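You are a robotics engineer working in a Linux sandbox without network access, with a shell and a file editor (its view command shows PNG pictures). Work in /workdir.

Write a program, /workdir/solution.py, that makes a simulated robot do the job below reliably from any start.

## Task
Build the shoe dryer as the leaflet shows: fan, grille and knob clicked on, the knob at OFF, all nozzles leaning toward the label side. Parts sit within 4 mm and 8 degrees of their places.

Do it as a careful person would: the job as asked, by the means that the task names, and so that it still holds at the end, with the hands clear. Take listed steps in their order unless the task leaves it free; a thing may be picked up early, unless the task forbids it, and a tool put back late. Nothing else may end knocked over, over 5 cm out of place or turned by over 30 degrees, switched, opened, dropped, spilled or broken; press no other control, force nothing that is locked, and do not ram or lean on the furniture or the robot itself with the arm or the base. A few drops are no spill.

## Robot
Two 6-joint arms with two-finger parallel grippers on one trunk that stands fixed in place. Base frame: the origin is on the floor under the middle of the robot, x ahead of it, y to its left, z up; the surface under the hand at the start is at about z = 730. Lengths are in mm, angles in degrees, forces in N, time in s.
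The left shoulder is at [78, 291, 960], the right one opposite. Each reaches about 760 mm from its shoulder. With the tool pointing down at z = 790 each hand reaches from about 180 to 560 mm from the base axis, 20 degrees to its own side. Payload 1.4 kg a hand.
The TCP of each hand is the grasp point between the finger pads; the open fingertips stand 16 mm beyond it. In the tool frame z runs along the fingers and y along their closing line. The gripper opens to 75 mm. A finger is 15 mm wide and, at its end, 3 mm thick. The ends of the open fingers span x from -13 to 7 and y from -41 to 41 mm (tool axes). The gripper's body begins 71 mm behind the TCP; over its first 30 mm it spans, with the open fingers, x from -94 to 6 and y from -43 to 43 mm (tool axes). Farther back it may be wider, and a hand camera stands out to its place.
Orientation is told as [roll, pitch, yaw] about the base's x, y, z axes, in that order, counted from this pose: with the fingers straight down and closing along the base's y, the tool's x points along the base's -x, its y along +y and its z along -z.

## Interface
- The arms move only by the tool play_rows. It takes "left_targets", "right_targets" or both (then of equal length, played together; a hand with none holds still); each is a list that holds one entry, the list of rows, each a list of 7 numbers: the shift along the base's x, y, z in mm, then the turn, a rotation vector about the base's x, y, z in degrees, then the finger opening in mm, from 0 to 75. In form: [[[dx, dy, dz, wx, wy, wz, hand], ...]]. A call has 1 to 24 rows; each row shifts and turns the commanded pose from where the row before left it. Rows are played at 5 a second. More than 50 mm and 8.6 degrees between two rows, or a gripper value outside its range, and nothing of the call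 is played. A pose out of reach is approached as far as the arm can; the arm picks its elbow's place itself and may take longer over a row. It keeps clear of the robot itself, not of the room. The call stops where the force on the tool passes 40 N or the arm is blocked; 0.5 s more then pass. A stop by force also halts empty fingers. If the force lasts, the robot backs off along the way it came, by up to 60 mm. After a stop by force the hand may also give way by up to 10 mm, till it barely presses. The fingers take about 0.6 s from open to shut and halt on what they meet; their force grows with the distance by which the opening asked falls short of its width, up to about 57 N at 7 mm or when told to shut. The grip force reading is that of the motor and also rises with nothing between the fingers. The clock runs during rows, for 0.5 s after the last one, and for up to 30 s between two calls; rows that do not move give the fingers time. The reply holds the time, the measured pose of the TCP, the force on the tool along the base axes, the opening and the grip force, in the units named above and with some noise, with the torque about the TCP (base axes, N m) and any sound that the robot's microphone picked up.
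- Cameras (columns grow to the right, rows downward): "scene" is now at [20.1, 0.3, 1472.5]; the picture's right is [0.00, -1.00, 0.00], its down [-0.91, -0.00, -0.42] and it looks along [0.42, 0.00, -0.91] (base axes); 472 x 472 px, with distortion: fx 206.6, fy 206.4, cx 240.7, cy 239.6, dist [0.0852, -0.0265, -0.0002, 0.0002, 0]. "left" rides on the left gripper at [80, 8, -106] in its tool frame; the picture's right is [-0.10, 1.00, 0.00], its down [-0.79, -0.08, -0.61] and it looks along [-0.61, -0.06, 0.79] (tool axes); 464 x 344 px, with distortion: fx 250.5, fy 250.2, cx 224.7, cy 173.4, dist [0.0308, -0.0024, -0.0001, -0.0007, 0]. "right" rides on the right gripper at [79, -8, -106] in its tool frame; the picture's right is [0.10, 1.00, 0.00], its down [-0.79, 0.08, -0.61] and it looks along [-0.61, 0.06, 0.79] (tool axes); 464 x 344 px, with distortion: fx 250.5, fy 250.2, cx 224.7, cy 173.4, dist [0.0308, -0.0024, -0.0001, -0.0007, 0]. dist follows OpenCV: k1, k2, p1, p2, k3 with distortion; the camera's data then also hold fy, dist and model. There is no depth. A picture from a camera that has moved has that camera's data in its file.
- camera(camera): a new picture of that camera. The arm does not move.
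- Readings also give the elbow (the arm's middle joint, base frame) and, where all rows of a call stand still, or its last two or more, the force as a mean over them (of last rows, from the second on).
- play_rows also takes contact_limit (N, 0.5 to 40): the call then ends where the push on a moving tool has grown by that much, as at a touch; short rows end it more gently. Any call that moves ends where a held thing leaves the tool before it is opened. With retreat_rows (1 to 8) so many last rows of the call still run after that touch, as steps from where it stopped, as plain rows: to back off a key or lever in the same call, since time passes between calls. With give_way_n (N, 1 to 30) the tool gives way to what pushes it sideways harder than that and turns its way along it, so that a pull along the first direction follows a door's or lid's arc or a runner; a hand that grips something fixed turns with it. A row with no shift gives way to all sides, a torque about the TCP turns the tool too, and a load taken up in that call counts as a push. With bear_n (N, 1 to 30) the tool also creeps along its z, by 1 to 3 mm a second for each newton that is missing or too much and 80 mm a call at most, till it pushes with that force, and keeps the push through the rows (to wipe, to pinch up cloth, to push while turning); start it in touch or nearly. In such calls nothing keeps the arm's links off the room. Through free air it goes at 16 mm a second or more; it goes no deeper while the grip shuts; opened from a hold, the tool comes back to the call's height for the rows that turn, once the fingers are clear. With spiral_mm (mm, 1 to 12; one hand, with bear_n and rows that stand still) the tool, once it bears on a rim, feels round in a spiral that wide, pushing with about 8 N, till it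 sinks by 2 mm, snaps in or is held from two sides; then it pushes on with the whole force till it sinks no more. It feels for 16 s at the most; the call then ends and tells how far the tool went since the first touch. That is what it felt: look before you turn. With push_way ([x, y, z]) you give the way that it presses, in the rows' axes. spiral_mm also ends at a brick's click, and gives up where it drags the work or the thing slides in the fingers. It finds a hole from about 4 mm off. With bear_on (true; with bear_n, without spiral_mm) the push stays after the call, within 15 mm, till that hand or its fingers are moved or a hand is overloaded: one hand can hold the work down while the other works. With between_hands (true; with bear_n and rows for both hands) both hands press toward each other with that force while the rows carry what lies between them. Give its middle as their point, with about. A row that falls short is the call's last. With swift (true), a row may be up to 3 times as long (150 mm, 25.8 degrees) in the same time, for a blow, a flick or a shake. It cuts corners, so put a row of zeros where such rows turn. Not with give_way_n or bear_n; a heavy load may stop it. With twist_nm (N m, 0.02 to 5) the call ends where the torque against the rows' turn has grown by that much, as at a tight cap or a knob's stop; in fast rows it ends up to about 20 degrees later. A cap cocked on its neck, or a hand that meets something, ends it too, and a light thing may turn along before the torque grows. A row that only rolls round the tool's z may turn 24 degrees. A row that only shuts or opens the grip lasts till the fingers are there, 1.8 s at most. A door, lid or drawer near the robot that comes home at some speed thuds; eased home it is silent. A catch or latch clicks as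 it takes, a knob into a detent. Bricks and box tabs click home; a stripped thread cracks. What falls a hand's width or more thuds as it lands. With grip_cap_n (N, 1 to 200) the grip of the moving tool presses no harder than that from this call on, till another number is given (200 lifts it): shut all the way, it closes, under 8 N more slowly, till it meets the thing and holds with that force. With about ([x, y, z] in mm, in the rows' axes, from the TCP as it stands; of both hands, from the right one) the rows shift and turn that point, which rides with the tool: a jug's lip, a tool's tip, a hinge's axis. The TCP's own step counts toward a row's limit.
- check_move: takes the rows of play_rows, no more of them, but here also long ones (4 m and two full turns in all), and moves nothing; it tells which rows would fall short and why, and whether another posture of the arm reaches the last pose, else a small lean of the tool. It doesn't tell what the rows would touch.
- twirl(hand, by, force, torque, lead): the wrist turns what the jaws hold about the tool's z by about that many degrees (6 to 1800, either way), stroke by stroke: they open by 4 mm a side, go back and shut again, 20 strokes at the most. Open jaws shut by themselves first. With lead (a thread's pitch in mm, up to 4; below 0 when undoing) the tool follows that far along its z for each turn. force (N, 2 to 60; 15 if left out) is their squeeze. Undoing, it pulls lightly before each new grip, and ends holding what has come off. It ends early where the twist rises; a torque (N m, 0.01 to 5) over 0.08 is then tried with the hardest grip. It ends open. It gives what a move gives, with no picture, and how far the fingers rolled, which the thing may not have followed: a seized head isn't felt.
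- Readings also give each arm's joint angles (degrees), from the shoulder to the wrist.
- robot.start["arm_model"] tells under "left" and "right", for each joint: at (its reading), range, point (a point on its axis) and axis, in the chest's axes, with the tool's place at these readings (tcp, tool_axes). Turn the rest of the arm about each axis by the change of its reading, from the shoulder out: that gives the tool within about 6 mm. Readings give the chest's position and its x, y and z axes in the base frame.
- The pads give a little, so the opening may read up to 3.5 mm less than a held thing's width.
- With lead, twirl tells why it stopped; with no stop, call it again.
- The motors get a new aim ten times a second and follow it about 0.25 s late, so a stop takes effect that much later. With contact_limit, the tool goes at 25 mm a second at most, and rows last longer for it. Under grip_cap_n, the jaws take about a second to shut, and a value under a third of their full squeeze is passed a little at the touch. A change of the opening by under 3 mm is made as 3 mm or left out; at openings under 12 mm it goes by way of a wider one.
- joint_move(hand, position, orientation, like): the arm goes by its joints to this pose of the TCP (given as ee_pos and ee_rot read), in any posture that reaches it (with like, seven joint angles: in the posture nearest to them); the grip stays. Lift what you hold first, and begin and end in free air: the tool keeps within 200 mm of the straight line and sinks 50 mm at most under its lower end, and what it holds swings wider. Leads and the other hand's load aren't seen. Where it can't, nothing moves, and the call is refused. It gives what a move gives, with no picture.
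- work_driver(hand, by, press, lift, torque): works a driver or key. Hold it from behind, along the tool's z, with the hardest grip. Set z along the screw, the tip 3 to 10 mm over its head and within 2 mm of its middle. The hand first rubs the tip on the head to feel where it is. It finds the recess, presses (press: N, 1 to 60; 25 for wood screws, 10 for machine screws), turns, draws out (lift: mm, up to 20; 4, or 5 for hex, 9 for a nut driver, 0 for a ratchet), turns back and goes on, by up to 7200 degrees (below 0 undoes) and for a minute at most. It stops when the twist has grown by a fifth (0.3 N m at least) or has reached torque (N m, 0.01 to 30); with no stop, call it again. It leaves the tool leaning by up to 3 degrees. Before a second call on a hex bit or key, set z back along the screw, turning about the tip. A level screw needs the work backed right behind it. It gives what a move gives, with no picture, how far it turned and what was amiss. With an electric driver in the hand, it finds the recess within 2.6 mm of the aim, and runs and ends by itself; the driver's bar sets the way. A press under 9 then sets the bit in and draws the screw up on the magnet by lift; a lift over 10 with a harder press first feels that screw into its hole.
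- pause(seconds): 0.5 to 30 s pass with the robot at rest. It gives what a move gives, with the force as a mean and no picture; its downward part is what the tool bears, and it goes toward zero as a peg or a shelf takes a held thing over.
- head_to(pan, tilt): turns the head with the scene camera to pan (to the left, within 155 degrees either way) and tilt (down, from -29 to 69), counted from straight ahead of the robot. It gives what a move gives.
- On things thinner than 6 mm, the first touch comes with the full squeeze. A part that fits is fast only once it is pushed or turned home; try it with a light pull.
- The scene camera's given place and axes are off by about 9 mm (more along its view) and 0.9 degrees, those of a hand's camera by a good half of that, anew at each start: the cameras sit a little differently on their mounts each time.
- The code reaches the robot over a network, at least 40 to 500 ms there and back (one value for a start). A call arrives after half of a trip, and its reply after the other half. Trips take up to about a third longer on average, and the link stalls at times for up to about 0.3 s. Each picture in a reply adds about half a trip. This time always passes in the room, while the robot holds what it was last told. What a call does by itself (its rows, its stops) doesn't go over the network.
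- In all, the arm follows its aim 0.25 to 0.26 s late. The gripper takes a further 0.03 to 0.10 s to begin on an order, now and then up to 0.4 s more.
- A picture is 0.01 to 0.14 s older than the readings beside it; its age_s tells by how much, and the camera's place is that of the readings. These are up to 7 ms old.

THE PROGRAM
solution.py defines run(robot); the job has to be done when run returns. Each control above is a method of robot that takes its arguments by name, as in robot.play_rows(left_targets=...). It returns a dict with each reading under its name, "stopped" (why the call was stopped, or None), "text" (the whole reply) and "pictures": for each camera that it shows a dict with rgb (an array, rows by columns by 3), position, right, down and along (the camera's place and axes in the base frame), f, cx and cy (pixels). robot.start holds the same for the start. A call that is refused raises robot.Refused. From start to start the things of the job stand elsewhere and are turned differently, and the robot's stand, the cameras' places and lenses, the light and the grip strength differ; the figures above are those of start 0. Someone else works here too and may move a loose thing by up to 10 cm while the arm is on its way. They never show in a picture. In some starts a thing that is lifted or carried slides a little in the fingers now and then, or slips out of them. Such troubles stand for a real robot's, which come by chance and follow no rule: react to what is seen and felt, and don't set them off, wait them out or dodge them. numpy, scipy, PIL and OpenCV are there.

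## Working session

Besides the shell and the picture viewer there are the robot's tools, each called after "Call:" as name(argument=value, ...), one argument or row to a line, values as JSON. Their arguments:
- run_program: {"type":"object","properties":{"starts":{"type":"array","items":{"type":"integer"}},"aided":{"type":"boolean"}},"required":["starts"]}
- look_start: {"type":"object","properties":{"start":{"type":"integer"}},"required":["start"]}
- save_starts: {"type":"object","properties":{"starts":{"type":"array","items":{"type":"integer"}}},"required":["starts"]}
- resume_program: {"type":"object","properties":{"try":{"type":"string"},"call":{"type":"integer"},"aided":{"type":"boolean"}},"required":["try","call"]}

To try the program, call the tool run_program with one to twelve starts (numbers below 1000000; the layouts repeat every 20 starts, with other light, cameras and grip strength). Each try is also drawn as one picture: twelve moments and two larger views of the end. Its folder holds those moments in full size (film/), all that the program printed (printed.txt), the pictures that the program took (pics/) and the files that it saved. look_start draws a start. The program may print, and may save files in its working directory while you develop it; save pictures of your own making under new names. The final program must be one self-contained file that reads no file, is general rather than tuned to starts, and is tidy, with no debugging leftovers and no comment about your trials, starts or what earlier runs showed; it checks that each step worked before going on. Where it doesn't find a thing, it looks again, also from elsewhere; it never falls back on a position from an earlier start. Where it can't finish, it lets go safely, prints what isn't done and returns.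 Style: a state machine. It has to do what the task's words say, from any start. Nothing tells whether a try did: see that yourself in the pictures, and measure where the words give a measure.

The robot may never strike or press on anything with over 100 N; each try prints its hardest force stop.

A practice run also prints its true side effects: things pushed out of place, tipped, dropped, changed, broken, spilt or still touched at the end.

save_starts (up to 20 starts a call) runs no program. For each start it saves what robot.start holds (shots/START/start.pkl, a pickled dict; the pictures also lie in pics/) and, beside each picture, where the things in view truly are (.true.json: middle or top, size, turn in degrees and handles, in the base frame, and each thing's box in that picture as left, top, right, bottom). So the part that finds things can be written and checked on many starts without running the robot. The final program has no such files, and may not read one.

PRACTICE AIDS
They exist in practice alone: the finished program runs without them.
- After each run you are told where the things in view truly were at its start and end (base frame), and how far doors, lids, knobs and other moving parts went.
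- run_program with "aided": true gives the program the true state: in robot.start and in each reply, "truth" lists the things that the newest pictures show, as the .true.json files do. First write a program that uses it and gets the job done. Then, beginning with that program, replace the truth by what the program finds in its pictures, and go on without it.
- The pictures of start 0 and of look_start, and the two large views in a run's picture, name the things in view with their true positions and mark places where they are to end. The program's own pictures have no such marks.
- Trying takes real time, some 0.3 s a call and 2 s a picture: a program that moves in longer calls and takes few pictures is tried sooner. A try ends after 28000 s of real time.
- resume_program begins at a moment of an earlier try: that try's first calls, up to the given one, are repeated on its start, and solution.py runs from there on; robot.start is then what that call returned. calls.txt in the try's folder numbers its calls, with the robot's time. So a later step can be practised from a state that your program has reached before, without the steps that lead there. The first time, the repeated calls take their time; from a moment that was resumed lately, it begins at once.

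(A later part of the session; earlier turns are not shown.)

```bash
cd /workdir; ls; wc -l src/*.py; cat dev/resume.txt dev/experiment.txt dev/setbacks.txt; grep -n "def " src/k_hands.py
```

```text
build.py
dev
pics
runs
shots
solution.py
src
start0
v
   180 src/a_geometry.py
   133 src/b_mesh.py
   124 src/c_fixtures.py
   291 src/d_vision.py
   221 src/e_rig.py
   275 src/f_parts.py
   143 src/g_world.py
   255 src/h_arm.py
   247 src/i_eyes.py
   188 src/i_find.py
   172 src/j_plan.py
   280 src/k_hands.py
   282 src/l_job.py
   144 src/z_dev.py
  2935 total
30
16:    def __init__(self, world, arms, eyes):
19:    def _sight(self, arm, part, *doubt):
28:    def pick(self, part, leg):
61:    def check_hold(self, arm, *doubt, spin=0.0):
73:    def _lose(self, arm):
79:    def abandon(self, arm):
97:    def _within_reach(self, arm, goal):
103:    def release(self, arm, gap=RELEASE_GAP):
111:    def put_down(self, arm, target):
133:    def _settle(arm, plunge):
147:    def _held_screen(self, arm):
150:    def _seen_goal(self, arm, seat, twin, picture):
169:    def _hover(self, arm, seat, twin):
190:    def _approach(self, arm, seat, twin, goal, entry, over):
206:    def _enter(self, arm, seat, twin, goal, aside):
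224:    def _tilted(arm, goal, way, offset):
229:    def _hook(self, arm, seat, twin, goal, way, offset):
243:    def _press_home(seat, plunge, slack):
256:    def insert(self, arm, seat, target):
```

```bash
cd /workdir; cat src/k_hands.py
```

```text
# ---------------------------------------------------------------- handling parts

# Where to aim in successive tries, in mm along the camera's view and across it.
SEARCH_PATTERN = [(0, 0), (1.7, 0), (-1.7, 0), (0, 1.6), (0, -1.6)]
# For the grille: the heading of its low side from the camera's view, and how far it is set off that way.
HOOKS = [(0, 1.8), (180, 1.8), (90, 1.8), (270, 1.8), (0, 2.8), (180, 2.8), (45, 1.0), (225, 1.0)]
HOOK_TILT = 6.5
# How far a part may have moved in the fingers, along and about the tool's axes.
STEADY = (0.45, 0.25, 0.45, 0.8, 1.3, 0.8)
JOLTED = (1.5, 0.4, 1.5, 2, 5, 2)


class Hands:
    """Picks parts up, puts them down and fits them."""

    def __init__(self, world, arms, eyes):
        self.world, self.rig, self.arms, self.eyes = world, world.rig, arms, eyes

    def _sight(self, arm, part, *doubt):
        picture = self.eyes.shoot(arm.side)
        self.eyes.learn(picture)
        if self.eyes.refit(picture, part, *doubt) is False:
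            self.world.refuted.append((part.kind, part.T))
            part.lose()
            raise Setback(f"the {part.kind.name} is not where it was")
        return picture

    def pick(self, part, leg):
        arm = self.arms[leg.side]
        part.T = leg.source
        arm.set_opening(leg.width + leg.gap, grip_cap_n=float(leg.squeeze))
        arm.travel(part.T @ leg.grip @ BACK_OFF)
        tilt = 5 if part.kind.nearest_rest(part.T)[1] > 3 else 1.5
        self.eyes.miss_parts(self._sight(arm, part, 3, 3, 1.2, tilt, tilt, 4))
        if part.T is None or any(other.T is None and other.last_seen is not None for other in self.world.parts):
            raise Setback("something has been moved")
        grip = part.kind.spun_like(part.T, leg.source, True) @ leg.grip
        try:
            arm.creep(grip @ pose(p=(0, 0, -34)), grip[:3, 2], within=1.5)
            arm.creep(grip @ pose(p=(0, 0, -1)), grip[:3, 2], stride=8, touch=4)
            self._sight(arm, part, 1.5, 1.5, 0.8, 1, 1, 1.5)
            print('    before', step_between(arm.tool, grip).round(1), file=LOG)  # DEV
            arm.set_opening(0, rows=6)
            print('    width', arm.width, round(leg.width, 1), step_between(arm.tool, grip).round(1), file=LOG)  # DEV
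            if abs(arm.width + 1 - leg.width) > 4:
                part.lose()
                raise Setback(f"the fingers did not close on the {part.kind.name}")
        except Setback:
            arm.set_opening(leg.width + leg.gap, rows=4)
            arm.creep(arm.tool @ BACK_OFF, -grip[:3, 2], stride=10, within=3)
            raise
        T = inv(arm.tool) @ part.T
        middle = move(inv(arm.tool) @ part.kind.spun_like(part.T, leg.source, True) @ leg.grip, (0, 0, 9))
        arm.held = Hold(arm.side, part, shifted(T, -middle * [0, 1, 0]), arm.width, leg.gap)
        rolls = abs(part.T[2, 2]) < 0.85 or leg.gap < PICK_GAP
        part.T = None
        arm.creep(shifted(arm.tool, LIFT * UP), UP, stride=7, within=3)
        self.check_hold(arm, 1.2, 0.4, 1.2, 2.5, 3, 2.5, spin=8.0 * rolls)
        arm.held.first = arm.held.T

    def check_hold(self, arm, *doubt, spin=0.0):
        """Makes sure by feel and sight that the part is still in the hand; returns the picture."""
        hold = arm.held
        if arm.width < 0.5 * hold.width:
            self._lose(arm)
            raise Setback(f"the {hold.part.kind.name} has slipped out")
        picture = self.eyes.see_hold(arm, *doubt, spin=spin)
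        if picture is None:
            self.abandon(arm)
            raise Setback(f"the {hold.part.kind.name} cannot be made out in the fingers")
        return picture

    def _lose(self, arm):
        hold, arm.held = arm.held, None
        hold.part.last_seen = move(arm.tool @ hold.T, hold.part.kind.centre)
        hold.part.last_seen[2] = self.world.ground(hold.part.last_seen[None])[0] + 10
        arm.set_opening(hold.width + 1 + RELEASE_GAP, rows=4)

    def abandon(self, arm):
        """Lowers a part that is badly held onto a free spot of the board till it touches, and lets go."""
        hold, world = arm.held, self.world
        centre, tilted = move(hold.T, hold.part.kind.centre), pose(arm.tool[:3, :3])
        spots = free_spots(world, world.solids(), 20) + (hold.part.kind.radius + LIFT) * UP
        tools = (pose(p=spots)[:, None] @ SPINS @ tilted @ pose(p=-centre)).reshape(-1, 4, 4)
        room = np.minimum(*(self.rig.reach(arm.side, shifted(tools, -drop * UP))[1] for drop in (0, hold.part.kind.radius + LIFT)))
        tools = tools[room > 3]
        gaps = world.clearance(arm.side, shifted(tools, -LIFT * UP), arm.width, world.solids(["board"]), hold.spheres())
        for tool in tools[np.argsort(-gaps)][:8]:
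            with contextlib.suppress(NoWay):
                arm.travel(tool)
                break
        arm.creep(shifted(arm.tool, -220 * UP), touch=220, within=3)
        self._lose(arm)
        clear = shifted(arm.tool @ BACK_OFF, LIFT * UP)
        arm.creep(clear, unit((clear - arm.tool)[:3, 3]), within=3)

    def _within_reach(self, arm, goal):
        """Refuses a tool pose that the arm cannot take freely with its present grip."""
        gap = self.world.clearance(arm.side, goal[None], arm.width + RELEASE_GAP, self.world.solids())[0]
        if self.rig.reach(arm.side, goal)[1] < 0.5 or gap < -2.5:
            raise Setback("the part has shifted too far in the fingers")

    def release(self, arm, gap=RELEASE_GAP):
        """Lets go and backs off; the part is then taken to lie where it was held."""
        hold, tool = arm.held, arm.tool
        hold.part.T, arm.held = tool @ hold.T, None
        arm.set_opening(hold.width + 1 + gap, rows=4)
        arm.creep(tool @ BACK_OFF, -tool[:3, 2], within=3)
        return hold.part

    def put_down(self, arm, target):
        """Sets the held part down on the board; a nozzle that is to stand comes down on its heel."""
        hold = arm.held
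        top_heavy = hold.part.kind.colour == "orange" and target[2, 2] > 0.99
        target = target @ pose(rx(-2.5 * top_heavy))
        arm.travel(shifted(target, LIFT * UP) @ inv(hold.T))
        self.eyes.learn(self.check_hold(arm, *STEADY), more=[self._held_screen(arm)])
        goal, point = hold.part.kind.spun_like(target, arm.tool @ hold.T) @ inv(hold.T), move(hold.T, hold.part.kind.centre)
        self._within_reach(arm, goal)
        arm.creep(shifted(goal, 9 * UP), point=point, within=1.5)
        plunge = Plunge(arm, goal, point)
        plunge.steer(6)
        plunge.sink(4)
        if top_heavy:
            self._settle(arm, plunge)
        else:
            plunge.push(1.5)
        part = self.release(arm, hold.gap)
        part.T = self.world.grounded(part.kind, part.kind.nearest_rest(part.T)[0])
        self._sight(arm, part, 3, 3, 1.5, 4, 4, 4)

    @staticmethod
    def _settle(arm, plunge):
        """Lets a top-heavy part come to stand flat, by sliding loosened fingers some way down it."""
        plunge.push(3)
        touch, load = plunge.height, 3
        arm.set_opening(0, rows=4, grip_cap_n=1.5)
        print('      loosened', arm.width, arm.reply[arm.side + '_finger_force'], plunge.offset.round(1), file=LOG)  # DEV
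        while load < 12 and plunge.height > touch - 6:
            before = plunge.height
            if plunge.order(before - 2, -load * UP):
                break
            load += 1.5 * (plunge.height > before - 1)
        plunge.push(1)
        arm.held.T = inv(arm.tool) @ shifted(arm.tool @ arm.held.T, (touch - plunge.height) * UP)

    def _held_screen(self, arm):
        return arm.held.part.kind.meshes[0], inv(self.rig.mount[arm.side]) @ arm.held.T

    def _seen_goal(self, arm, seat, twin, picture):
        """The tool's pose at which the held part is home, as one picture of its hand shows the seat."""
        base, screen, back = self.rig.place("base"), self._held_screen(arm), inv(picture.T)
        views = [(picture, back, [screen, *self.eyes.screens(picture, ["base", "board"])], 0.01)]
        fit = Fit(views, FIXTURES["base"].meshes, base, spread_in_room(base, seat.T[:3, 3], 2, 2, 2, 0.7, 0.7, 0.7))
        print('    seen', fit.count, round(fit.quality, 2), step_between(base @ seat.T, fit.T @ seat.T).round(1), file=LOG)  # DEV
        base = fit.T if fit.quality > 0.45 and fit.count > 30 else base
        home, items = base @ seat.T @ twin, []
        if seat.kind.colour == "orange":
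            tube, mouth = seat.under.part, move(home, SPIGOT * UP)
            upright, views = base @ tube.fitted, [(picture, back, [screen, *self.eyes.screens(picture, [tube])], 0.01)]
            fit = Fit(views, tube.kind.meshes, upright, spread_in_room(upright, tube.kind.centre, 1.2, 1.2, 0.6, 1, 1, 1))
            print('    tube', fit.count, round(fit.quality, 2), (move(fit.T @ inv(upright), mouth) - mouth).round(1), file=LOG)  # DEV
            items = [(tube.kind.meshes, back @ fit.T)]  # DEV
            if fit.quality > 0.4:
                home = shifted(home, move(fit.T @ inv(upright), mouth) - mouth)
        show(picture, [(seat.kind.meshes, screen[1]), (FIXTURES["base"].meshes, back @ base), *items], 'hover')  # DEV
        return seat.kind.spun_like(home, arm.tool @ arm.held.T) @ inv(arm.held.T)

    def _hover(self, arm, seat, twin):
        """Brings the held part over its seat, seeing both anew on the way; returns the tool's pose at which it is home."""
        for _ in range(4):
            picture, point = self.check_hold(arm, *STEADY), arm.held.T[:3, 3]
            screen = self._held_screen(arm)
            if self.eyes.learn(picture, ["base"], [screen])["base"] is False:
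                self.rig.loosen("base", 6)
                if self.eyes.learn(picture, ["base"], [screen])["base"] is False:
                    raise Setback("the base is not where it was")
            print('    base', getattr(picture, 'notes', None), file=LOG)  # DEV
            self.eyes.miss_parts(picture, [screen], loose=False)
            if not seat.ready:
                raise Setback(f"the {seat.under.kind.name} has left its seat")
            goal = self._seen_goal(arm, seat, twin, picture)
            self._within_reach(arm, goal)
            offset = move(arm.tool, point) - move(goal, point)
            if norm(offset * LEVEL) < 7 and norm(step_between(goal, arm.tool)[3:]) < 4:
                break
            arm.creep(shifted(goal, max(offset[2] - 4, seat.depth + 10) * UP), point=point, within=2)
        return goal

    def _approach(self, arm, seat, twin, goal, entry, over):
        """Lowers the part, set to an entry pose beside its goal, till it touches. Some way over each catch, pictures correct its line."""
        point, first = arm.held.T[:3, 3], seat.catches[0] + over
        arm.creep(shifted(entry, max(first + 4, seat.depth + 7) * UP), point=point, stride=8, within=1.2)
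        plunge, aside = Plunge(arm, entry, point), move(entry, point) - move(goal, point)
        for catch in seat.catches:
            for _ in range(5):
                plunge.steer(catch + over)
                seen = self._seen_goal(arm, seat, twin, self.eyes.shoot(arm.side))
                plunge.shift_goal(move(seen, point) + aside - move(plunge.goal, point))
                print('    servo', plunge.offset.round(1), file=LOG)  # DEV
                if norm(plunge.offset * LEVEL) < 0.7:
                    break
        plunge.sink(seat.catches[-1] + over - 1.5)
        return plunge

    def _enter(self, arm, seat, twin, goal, aside):
        """Lowers the part straight into its seat; if it rests on the rim, stirs it, and turns an oval one to and fro."""
        plunge = self._approach(arm, seat, twin, goal, shifted(goal, aside), 4.5)
        plunge.push(3)
        plunge.push(5)
        for sideways in (0, 1.0, 1.4):
            if plunge.height > seat.inside and not plunge.clicked:
                plunge.centre()
                if sideways:
                    plunge.stir(sideways)
                plunge.push(5)
        for turn in (5, -10, 15, -20) if len(seat.kind.alike) < len(SPINS) else ():
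            if seat.inside < plunge.height < seat.catches[-1] - 1.5 and norm(plunge.offset * LEVEL) < 3.5:
                plunge.turn_goal(turn)
                plunge.push(7)
        return plunge

    @staticmethod
    def _tilted(arm, goal, way, offset):
        """The tool's pose at which a cap is set off along a way, with that side low."""
        middle = move(goal, arm.held.T[:3, 3])
        return pose(rotm(np.cross(UP, way) * HOOK_TILT), middle + offset * way) @ pose(p=-middle) @ goal

    def _hook(self, arm, seat, twin, goal, way, offset):
        """Tilts a cap, hooks its low side over the rim, draws it against the rim and levels it."""
        tilted = self._tilted(arm, goal, way, offset)
        plunge = self._approach(arm, seat, twin, goal, tilted, 7)
        goal = shifted(goal, (plunge.goal - tilted)[:3, 3])
        plunge.goal = shifted(plunge.goal, -offset * way)
        plunge.push(2, -3 * way)
        plunge.push(3, -4 * way)
        plunge.goal = shifted(goal, plunge.offset * LEVEL - plunge.trim)
        plunge.push(3, -2.5 * way)
        plunge.push(5)
        return plunge

    @staticmethod
    def _press_home(seat, plunge, slack):
        """Pushes on a part that has found its way in; tells whether it has clicked, or else come down to within the slack."""
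        height = plunge.height
        if height > seat.inside and not plunge.clicked:
            return False
        for load in range(9, 34, 4) if seat.clicks else () if seat.kind is FILTER else (8, 11, 14, 18):
            if plunge.clicked or plunge.push(load) or plunge.arm.force[2] > 33:
                break
            height = plunge.height + 0.14 * (load - 5)
            if not seat.clicks and height < 1.5 and load > 10:
                break
        return plunge.clicked if seat.clicks else height < min(slack, seat.inside + 0.7)

    def insert(self, arm, seat, target):
        """Fits the held part into its seat and lets go of it."""
        twin, slack = inv(self.rig.place("base") @ seat.T) @ target, 3.5
        arm.travel(shifted(target, (seat.depth + LIFT) * UP) @ inv(arm.held.T))
        goal = self._hover(arm, seat, twin)
        for first, second in HOOKS if seat.kind is GRILLE else SEARCH_PATTERN:
            view = rz(heading(goal[:3, :3] @ (arm.held.T - self.rig.mount[arm.side])[:3, 3]))
            if seat.kind is GRILLE:
                way = view @ rz(first)[:, 0]
                if self.rig.reach(arm.side, shifted(self._tilted(arm, goal, way, second), np.outer((0, 25), UP)))[1].min() < 0.5:
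                    continue
                plunge = self._hook(arm, seat, twin, goal, way, second)
            else:
                plunge = self._enter(arm, seat, twin, goal, view @ (first, second, 0))
            home = self._press_home(seat, plunge, slack)
            print('   try', (first, second), home, plunge.offset.round(1), plunge.load)  # DEV
            slack += 3.5 * (plunge.height < seat.inside)
            plunge.ease()
            self.rig.loosen("base", 0.7)
            if home or not plunge.rise(seat.depth + (16 if seat.kind is GRILLE else 8)):
                seat.pressed, seat.clicked = True, seat.clicks and plunge.clicked
                return self.release(arm)
            goal = self._hover(arm, seat, twin)
        arm.creep(shifted(arm.tool, 15 * UP), UP, within=3)
        raise Setback(f"the {seat.kind.name} does not go in")
```

```bash
cd /workdir; cat src/f_parts.py
```

```text
# ---------------------------------------------------------------- the parts
# A part's frame lies in the middle of its underside, with z up as when it is fitted.

PICK_GAP = 18.0
NARROW_GAP = 10.0
RELEASE_GAP = 6.0
FULL_SQUEEZE = 200.0
SPINS = pose(rz(np.arange(0, 360, 15)))


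class Grips(collections.namedtuple("Grips", "tools widths gaps squeezes costs")):
    """Tool poses in a part's frame, each with the part's width, how much wider the fingers open, their force and a cost."""

    def only(self, which):
        return Grips(*(column[which] for column in self))

    def joined(self, *others):
        return Grips(*map(np.concatenate, zip(self, *others)))


def grip_family(centre, pad, width, headings, leans, cost=0.0, weight=1.0):
    """Grips that put a point between the pads on a centre, as rows for Grips.

    At heading 0 the fingers close along the part's y; the lean turns the tool about that line.
    """
    return [(pose(rz(turn) @ ry(-lean) @ TOOL_DOWN, centre) @ pose(p=-np.array(pad)), width, PICK_GAP, FULL_SQUEEZE,
             cost + weight * (lean / 60) ** 2) for turn in headings for lean in leans]


def thinned(points, gap):
    """Indices of a subset of the points that leaves none farther than gap from it."""
    chosen, apart = [0], norm(points - points[0])
    while apart.max() > gap:
        chosen.append(apart.argmax())
        apart = np.minimum(apart, norm(points - points[chosen[-1]]))
    return np.array(chosen)


class Kind:
    """A sort of part: its looks, its solid shape, the poses that look alike, and how to grip it.

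    Waists are oval sections, as y, z, the two half axes and the tilt, that can be gripped from any side.
    Set down with one of its topples pointing up, the part falls into a rest from which it can be stood up.
    """

    def __init__(self, name, mesh, stacks, twins, waists, grips, squeeze=FULL_SQUEEZE, marked=False, topples=()):
        self.name, self.colour, self.meshes, self.squeeze, self.waists = name, mesh.colour, [mesh], squeeze, np.array(waists)
        self.twins = self.alike = twins
        self.hulls = [Hull(np.vstack(rings)) for rings in stacks]
        self.verts = np.vstack([hull.verts for hull in self.hulls])
        self.centre, self.radius, self.height = mesh.centre, mesh.radius, self.verts[:, 2].max()
        cells = box(*(np.arange(low - 9, high + 10, 2) for low, high in zip(self.verts.min(0), self.verts.max(0))))
        depth = self.distance(cells)
        self.mass_centre = cells[depth < 0].mean(0) * (0, 1, 1)
        skin, halo = cells[(depth < -1) & (depth > -3)], cells[(depth > 5) & (depth < 8)]
        self.skin, self.halo = skin[thinned(skin, self.radius / 6)], halo[thinned(halo, 2 + self.radius / 5)]
        self.corners = self.verts[thinned(self.verts, 2.5)]
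        self.rests = self._rests()
        self.tipped = [shifted(self._tipped(turn_onto(unit(np.array(up)), UP)), 4 * UP) for up in topples]
        if marked:
            grips, self.twins = [(twin @ tool, *rest) for twin in twins for tool, *rest in grips], twins[:1]
        self.grips = self.usable(Grips(*map(np.array, zip(*grips))))

    def distance(self, points):
        return np.min([hull.distance(points) for hull in self.hulls], 0)

    def usable(self, grips):
        """The grips in which the part is clear of the open gripper, and touches only the pads of the closed one."""
        for share, margin in ((1, 1.5), (0, -2.5)):
            spheres = gripper_spheres(grips.widths + share * grips.gaps)
            gaps = [(self.distance(move(T, s[:, :3])) - s[:, 3]).min() for T, s in zip(grips.tools, spheres)]
            grips = grips.only(np.array(gaps) > margin)
        return grips._replace(squeezes=np.minimum(grips.squeezes, self.squeeze))

    def grips_at(self, T):
        """The usual grips; for a lying part also those across its waists with level fingers."""
        if abs(T[2, 2]) > 0.85 or len(self.twins) >= len(SPINS):
            return self.grips
        turn = heading(T[2, :2])
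        turns = [turn, turn + 180] if len(self.twins) == 1 else [turn]
        level = [grip for y, z, a, b, tilt in self.waists if tilt < 20
                 for grip in grip_family((0, y, z), (-1, 0, 8), 2 * norm(rz(turn)[:2, 1] * (a, b)), turns, range(-120, 121, 10), 2.0)]
        return self.grips.joined(self.usable(Grips(*map(np.array, zip(*level)))))

    def spare_grips(self, count=90000):
        """Grips across the waists from all ways, with the fingers barely open, down to a hold by their very tips.

        An oval gripped askew wants to turn, and one that bulges beyond the fingertips wants to pop out.
        """
        rng = np.random.default_rng(0)
        y, z, a, b, tilt = rng.choice(self.waists, count).T
        ways, depths = unit(rng.normal(size=(count, 3))), rng.uniform(7, 16 + b / 4)
        closing = unit(np.cross(ways, UP)) * rng.choice([-1, 1], (count, 1))
        tools = pose(np.stack([np.cross(closing, ways), closing, ways], -1), -ways * depths[:, None])
        half = norm(closing[:, :2] * np.c_[a, b])
        askew = (a * a - b * b) * abs(closing[:, 0] * closing[:, 1]) / half
        wedge = sum(np.maximum(depths + 2.5 + way * askew - 16, 0) for way in (1, -1)) * half ** 3 / (a * b) ** 2
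        grips = Grips(rng.choice(self.twins, count) @ pose(rx(tilt), np.c_[0 * y, y, z]) @ tools, 2 * half, np.full(count, NARROW_GAP),
                      np.where(wedge > 0.1, 20, FULL_SQUEEZE), 2.5 + 14 * wedge + 35 * askew / half + tilt / 25)
        return grips.only((wedge < 0.85) & (askew < 0.3 * half))

    def _rests(self):
        """Poses in which the part stays put on level ground at z = 0, with its mass over the origin."""
        verts = self.verts - self.mass_centre
        faces, downs = ConvexHull(verts).equations, [-UP]
        for face in faces[np.argsort(-faces[:, 3])]:
            lowest = (faces[faces[:, :3] @ face[:3] > 0.94, 3] < face[3] + 0.01).all()
            nudged = (turn_onto(UP, face[:3]) @ SPINS[:, :3, :3] @ ry(8))[..., 2]
            steady = lowest and (nudged @ verts.T).max(1).min() > -face[3] - 0.7
            if steady and (self.twins[:, :3, :3] @ face[:3] @ np.transpose(downs)).max() < 0.85:
                downs.append(unit(face[:3] * (abs(face[:3]) > 0.09)))
        turns = np.array([turn_onto(down, -UP) for down in downs])
        rests = pose(turns, -turns @ self.mass_centre)
        return shifted(rests, -move(rests, self.verts)[..., 2].min(1)[:, None] * UP)

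    def rests_like(self, up):
        """The rests and then the tipped poses; those of a round part rolled so that a given side of it is up.

        A round part that is far from upright gets a pose that is tipped so little that it falls flat.
        """
        if len(self.alike) < len(SPINS):
            return np.array([*self.rests, *self.tipped])
        rests = np.array([*self.rests, self._tipped(ry(40))] if up[2] < 0.6 else self.rests)
        return rests @ pose(rz(heading(rests[:, 2]) - heading(up)))

    def _tipped(self, R):
        return pose(R, -(R @ self.mass_centre) * LEVEL - (self.verts @ R[2]).min() * UP)

    def nearest_rest(self, T):
        """The pose near T in which the part would rest on level ground, and the angle to it."""
        downs = (self.rests[:, None] @ inv(self.alike))[..., 2, :3].reshape(-1, 3) @ T[:3, :3].T
        nearest = downs[downs[:, 2].argmax()]
        R = turn_onto(nearest, UP) @ T[:3, :3]
        return pose(R, move(T, self.centre) - R @ self.centre), angle_between(nearest, UP)

    def same(self, poses, T, shift, turn):
        """Which poses look like T, within a shift and a turn."""
        traces = np.einsum("...ij,nij->...n", poses[..., :3, :3], (T @ self.alike)[:, :3, :3]).max(-1)
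        apart = norm(poses[..., :3, :3] @ self.centre + poses[..., :3, 3] - move(T, self.centre))
        return (apart < shift) & (traces > 1 + 2 * np.cos(np.radians(turn)))

    def nearest_twin(self, T, like):
        """Of the poses that count as T, the one turned most like another."""
        twins = T @ self.twins
        return twins[np.einsum("nij,ij->n", twins[:, :3, :3], like[:3, :3]).argmax()]

    def spun_like(self, T, like, always=False):
        """A round part's pose, spun about its axis to be most like another; a marked part only on demand."""
        if len(self.alike if always else self.twins) < len(SPINS):
            return T
        R = T[:3, :3].T @ like[:3, :3]
        return T @ pose(rz(np.degrees(np.arctan2(R[1, 0] - R[0, 1], R[0, 0] + R[1, 1]))))


def with_flips(twins, height):
    return np.concatenate([twins, twins @ pose(rx(180), height * UP)])


def drum(radius, low, high):
    return [oval(radius, radius, z, count=24) for z in (low, high)]


def tube_kind(name, a, b, height):
    profile = [(2.35, 0), (1.8, 0), (0, 2.3), (0, height - 2.3), (1.8, height), (2.35, height), (2.35, 0)]
    mesh = Mesh("dark", loft([oval(a - inset, b - inset, z) for inset, z in profile]))
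    waists = [(0, z, a, b, 0) for z in np.arange(height - 16, 38, -17)]
    grips = [grip for _, z, *_ in waists for turn, width, cost in ((0, 2 * b, 0), (90, 2 * a, 0.2))
             for grip in grip_family((0, 0, z), (-1, 0, 8), width, [turn], range(-90, 91, 10), cost)]
    return Kind(name, mesh, [[oval(a, b, 0), oval(a, b, height)]], with_flips(pose(rz([0, 180])), height), waists, grips)


def nozzle_kind(name, spigot, sections):
    """Sections, from the shoulder to the mouth, are ovals given as y, z, the two half axes and the tilt."""
    rows = CubicSpline(np.arange(len(sections)), sections)(np.linspace(0, len(sections) - 1, 16))
    rings = [oval(spigot[0] - inset, spigot[1] - inset, z, count=28) for inset, z in ((1.85, 0), (0, 3.4), (0, SPIGOT))]
    rings += [oval(a, b, 0, count=28) @ rx(tilt).T + [0, y, z] for y, z, a, b, tilt in rows]
    grips = [grip for (y, z, a, _, _), cost in zip(rows[[2, 5, 7, 8]], (0, 0.2, 1.2, 3))
             for grip in grip_family((0, y, z), (-1, 0, 8), 2 * a, (90, 270), range(-120, 121, 10), cost)]
    y, z, a, b, _ = rows[2]
    grips += grip_family((0, y, z), (-1, 0, 8), 2 * a, (90, 270), (130, 140, 150, *range(160, 201, 4)), 2.5, weight=0)
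    grips += grip_family((0, y, z - 1), (0, 0, 9), 2 * b, (0, 180), range(-110, 111, 10), 1.0)
    stacks = [rings[0:3], rings[3:9], rings[8:13], rings[12:]]
    waists = np.c_[rows[:, :4], heading(np.gradient(rows[:, :2], axis=0)) - 90][2:11:2]
    ribs = np.vstack([ring[5:10] for ring in rings[8:15]])
    mesh = Mesh("orange", solid(rings), true_at=lambda points: (norm(points[:, None] - ribs) > 4.2).all(1))
    return Kind(name, mesh, stacks, np.eye(4)[None], waists, grips, topples=[(0, 0.82, -0.57), (0.62, 0.45, 0.65), (-0.62, 0.45, 0.65)])


SPIGOT = 14.0
LEANS = range(-60, 71, 10)
FAN_CORE, FAN_BLADES = (turned([(0, 0), (18.8, 0), (18.8, 2), (18, 2.1), (radius, 15), (5.9, 15), (5.9, 28.9), (0, 28.9)]) for radius in (11, 18))
FAN = Kind("fan", Mesh("dark", FAN_BLADES, true_at=lambda points: abs(points[:, 2] - 9.5) > 7.45, core=Mesh("dark", FAN_CORE)),
           [drum(18.8, 0, 15.5), drum(5.9, 15.5, 28.9)], SPINS, [(0, 24, 5.9, 5.9, 0), (0, 8, 18.8, 18.8, 0)],
           grip_family((0, 0, 25), (0.5, 0, 10.5), 11.8, [0], range(-60, 71, 5)))
FILTER = Kind("filter", Mesh("blue", turned([(0, 0), (21.4, 0), (22.4, 2.5), (22.4, 12.5), (21.4, 15), (0, 15)])),
              [drum(22.4, 0, 15)], with_flips(SPINS, 15), [(0, 9, 22.4, 22.4, 0)],
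              grip_family((0, 0, 13.5), (0.5, 0, 11), 44.8, [0], LEANS), squeeze=8)
GRILLE = Kind("grille", Mesh("dark", turned([(0, 17), (26, 17), (26, 0), (28.6, 0), (28.6, 19), (0, 19)])),
              [drum(28.6, 0, 19)], SPINS, [(0, 11, 28.6, 28.6, 0)], grip_family((0, 0, 12), (0, 0, 9), 57, [0], LEANS))
KNOB = Kind("knob", Mesh("dark", turned([(0, 0), (13.3, 0), (13.3, 11), (12.9, 16.9), (0, 16.9)])),
            [drum(13.3, 0, 16.9)], SPINS, [(0, 10, 13.3, 13.3, 0)], grip_family((0, 0, 12), (0.5, 0, 10), 26.6, [0], LEANS), marked=True)
SHORT_TUBE = tube_kind("short tube", 17.0, 13.45, 75)
LONG_TUBE = tube_kind("long tube", 21.9, 16.9, 130)
SMALL_NOZZLE = nozzle_kind("small nozzle", (13.3, 9.85), [
    (0, SPIGOT, 17.0, 13.5, 0), (-0.25, 25.95, 17.08, 13.45, 12.3), (-4.17, 36.35, 16.64, 11.38, 16.1),
    (-13.9, 46.73, 15.97, 9.23, 37.0), (-23.5, 54.2, 14.07, 6.63, 50.8), (-32.06, 59.92, 8.3, 2.79, 55.6)])
LARGE_NOZZLE = nozzle_kind("large nozzle", (18.3, 13.35), [
    (0, SPIGOT, 22.03, 17.03, 0), (-1.27, 30.7, 21.97, 16.27, 12.8), (-8.33, 43.96, 21.38, 13.58, 20.7),
    (-20.64, 56.49, 20.68, 11.18, 43.4), (-34.36, 67.32, 18.53, 8.48, 49.2), (-48.0, 76.91, 10.88, 3.43, 55.1)])
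KINDS = (LONG_TUBE, SHORT_TUBE, GRILLE, FAN, KNOB, LARGE_NOZZLE, SMALL_NOZZLE, FILTER)


class Seat:
    """Where a part belongs, as a pose in the base's frame.

    From its depth over that pose the part is hemmed in. At each of the catches it meets a rim if it
    is off the line; below the height called inside it has found its way in.
    """

    def __init__(self, kind, place, height, depth, catches=None, under=None):
        self.kind, self.T, self.under = kind, pose(p=(*place, height)), under
        self.depth, self.catches = depth, catches or [depth]
        self.inside = max(self.catches[-1] / 2, self.catches[-1] - 5)
        self.clicks = kind in (FAN, KNOB, GRILLE)
        self.part, self.setbacks = None, 0
        self.pressed = self.clicked = self.askew = False

    def nearest(self, T):
        """Of the poses that count as seated, the one turned most like T."""
        return self.kind.spun_like(self.kind.nearest_twin(self.T, T), T)

    @property
    def ready(self):
        return self.under is None or self.under.part is not None


def leaflet_steps():
    """The seats, grouped into the leaflet's steps."""
    fan = Seat(FAN, WELL, 29.5, WELL_RIM - 29.5, [32.0, 13.5])
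    pad = Seat(FILTER, WELL, BASE_TOP, 4.8, under=fan)
    caps = [Seat(KNOB, KNOB_SHAFT, BASE_TOP, 10), Seat(GRILLE, WELL, BASE_TOP, 15.5, [4.8], pad)]
    short, long = ([Seat(kind, place, BASE_TOP - SOCKET_DEPTH, SOCKET_DEPTH) for place in places]
                   for kind, places in ((SHORT_TUBE, SMALL_SOCKETS), (LONG_TUBE, LARGE_SOCKETS)))
    small, large = ([Seat(kind, tube.T[:2, 3], tube.T[2, 3] + tube.kind.height - SPIGOT, SPIGOT, under=tube) for tube in tubes]
                    for kind, tubes in ((SMALL_NOZZLE, short), (LARGE_NOZZLE, long)))
    return [[fan], [pad], caps, long + short, small, large]


class Part:
    """One part; its pose T is None while it is held or lost. Once fitted, it has a seat and a pose in the base's frame."""

    def __init__(self, kind):
        self.kind, self.T, self.seat, self.fitted, self.last_seen = kind, None, None, None, None

    @property
    def centre(self):
        return move(self.T, self.kind.centre)

    def lose(self):
        if self.seat:
            self.seat.part = None
        self.last_seen, self.T, self.seat, self.fitted = self.centre, None, None, None


class Hold:
    """A part in a hand, with its pose T in the tool's frame and the pose that it had at first."""

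    def __init__(self, side, part, T, width, gap):
        self.side, self.part, self.T, self.first, self.width, self.gap = side, part, T, T, width, gap

    def grip(self):
        return Grips(inv(self.T)[None], [self.width], [self.gap], [FULL_SQUEEZE], [0])

    def spheres(self):
        return np.c_[move(self.T, self.part.kind.skin), np.full(len(self.part.kind.skin), 4.0)]
```

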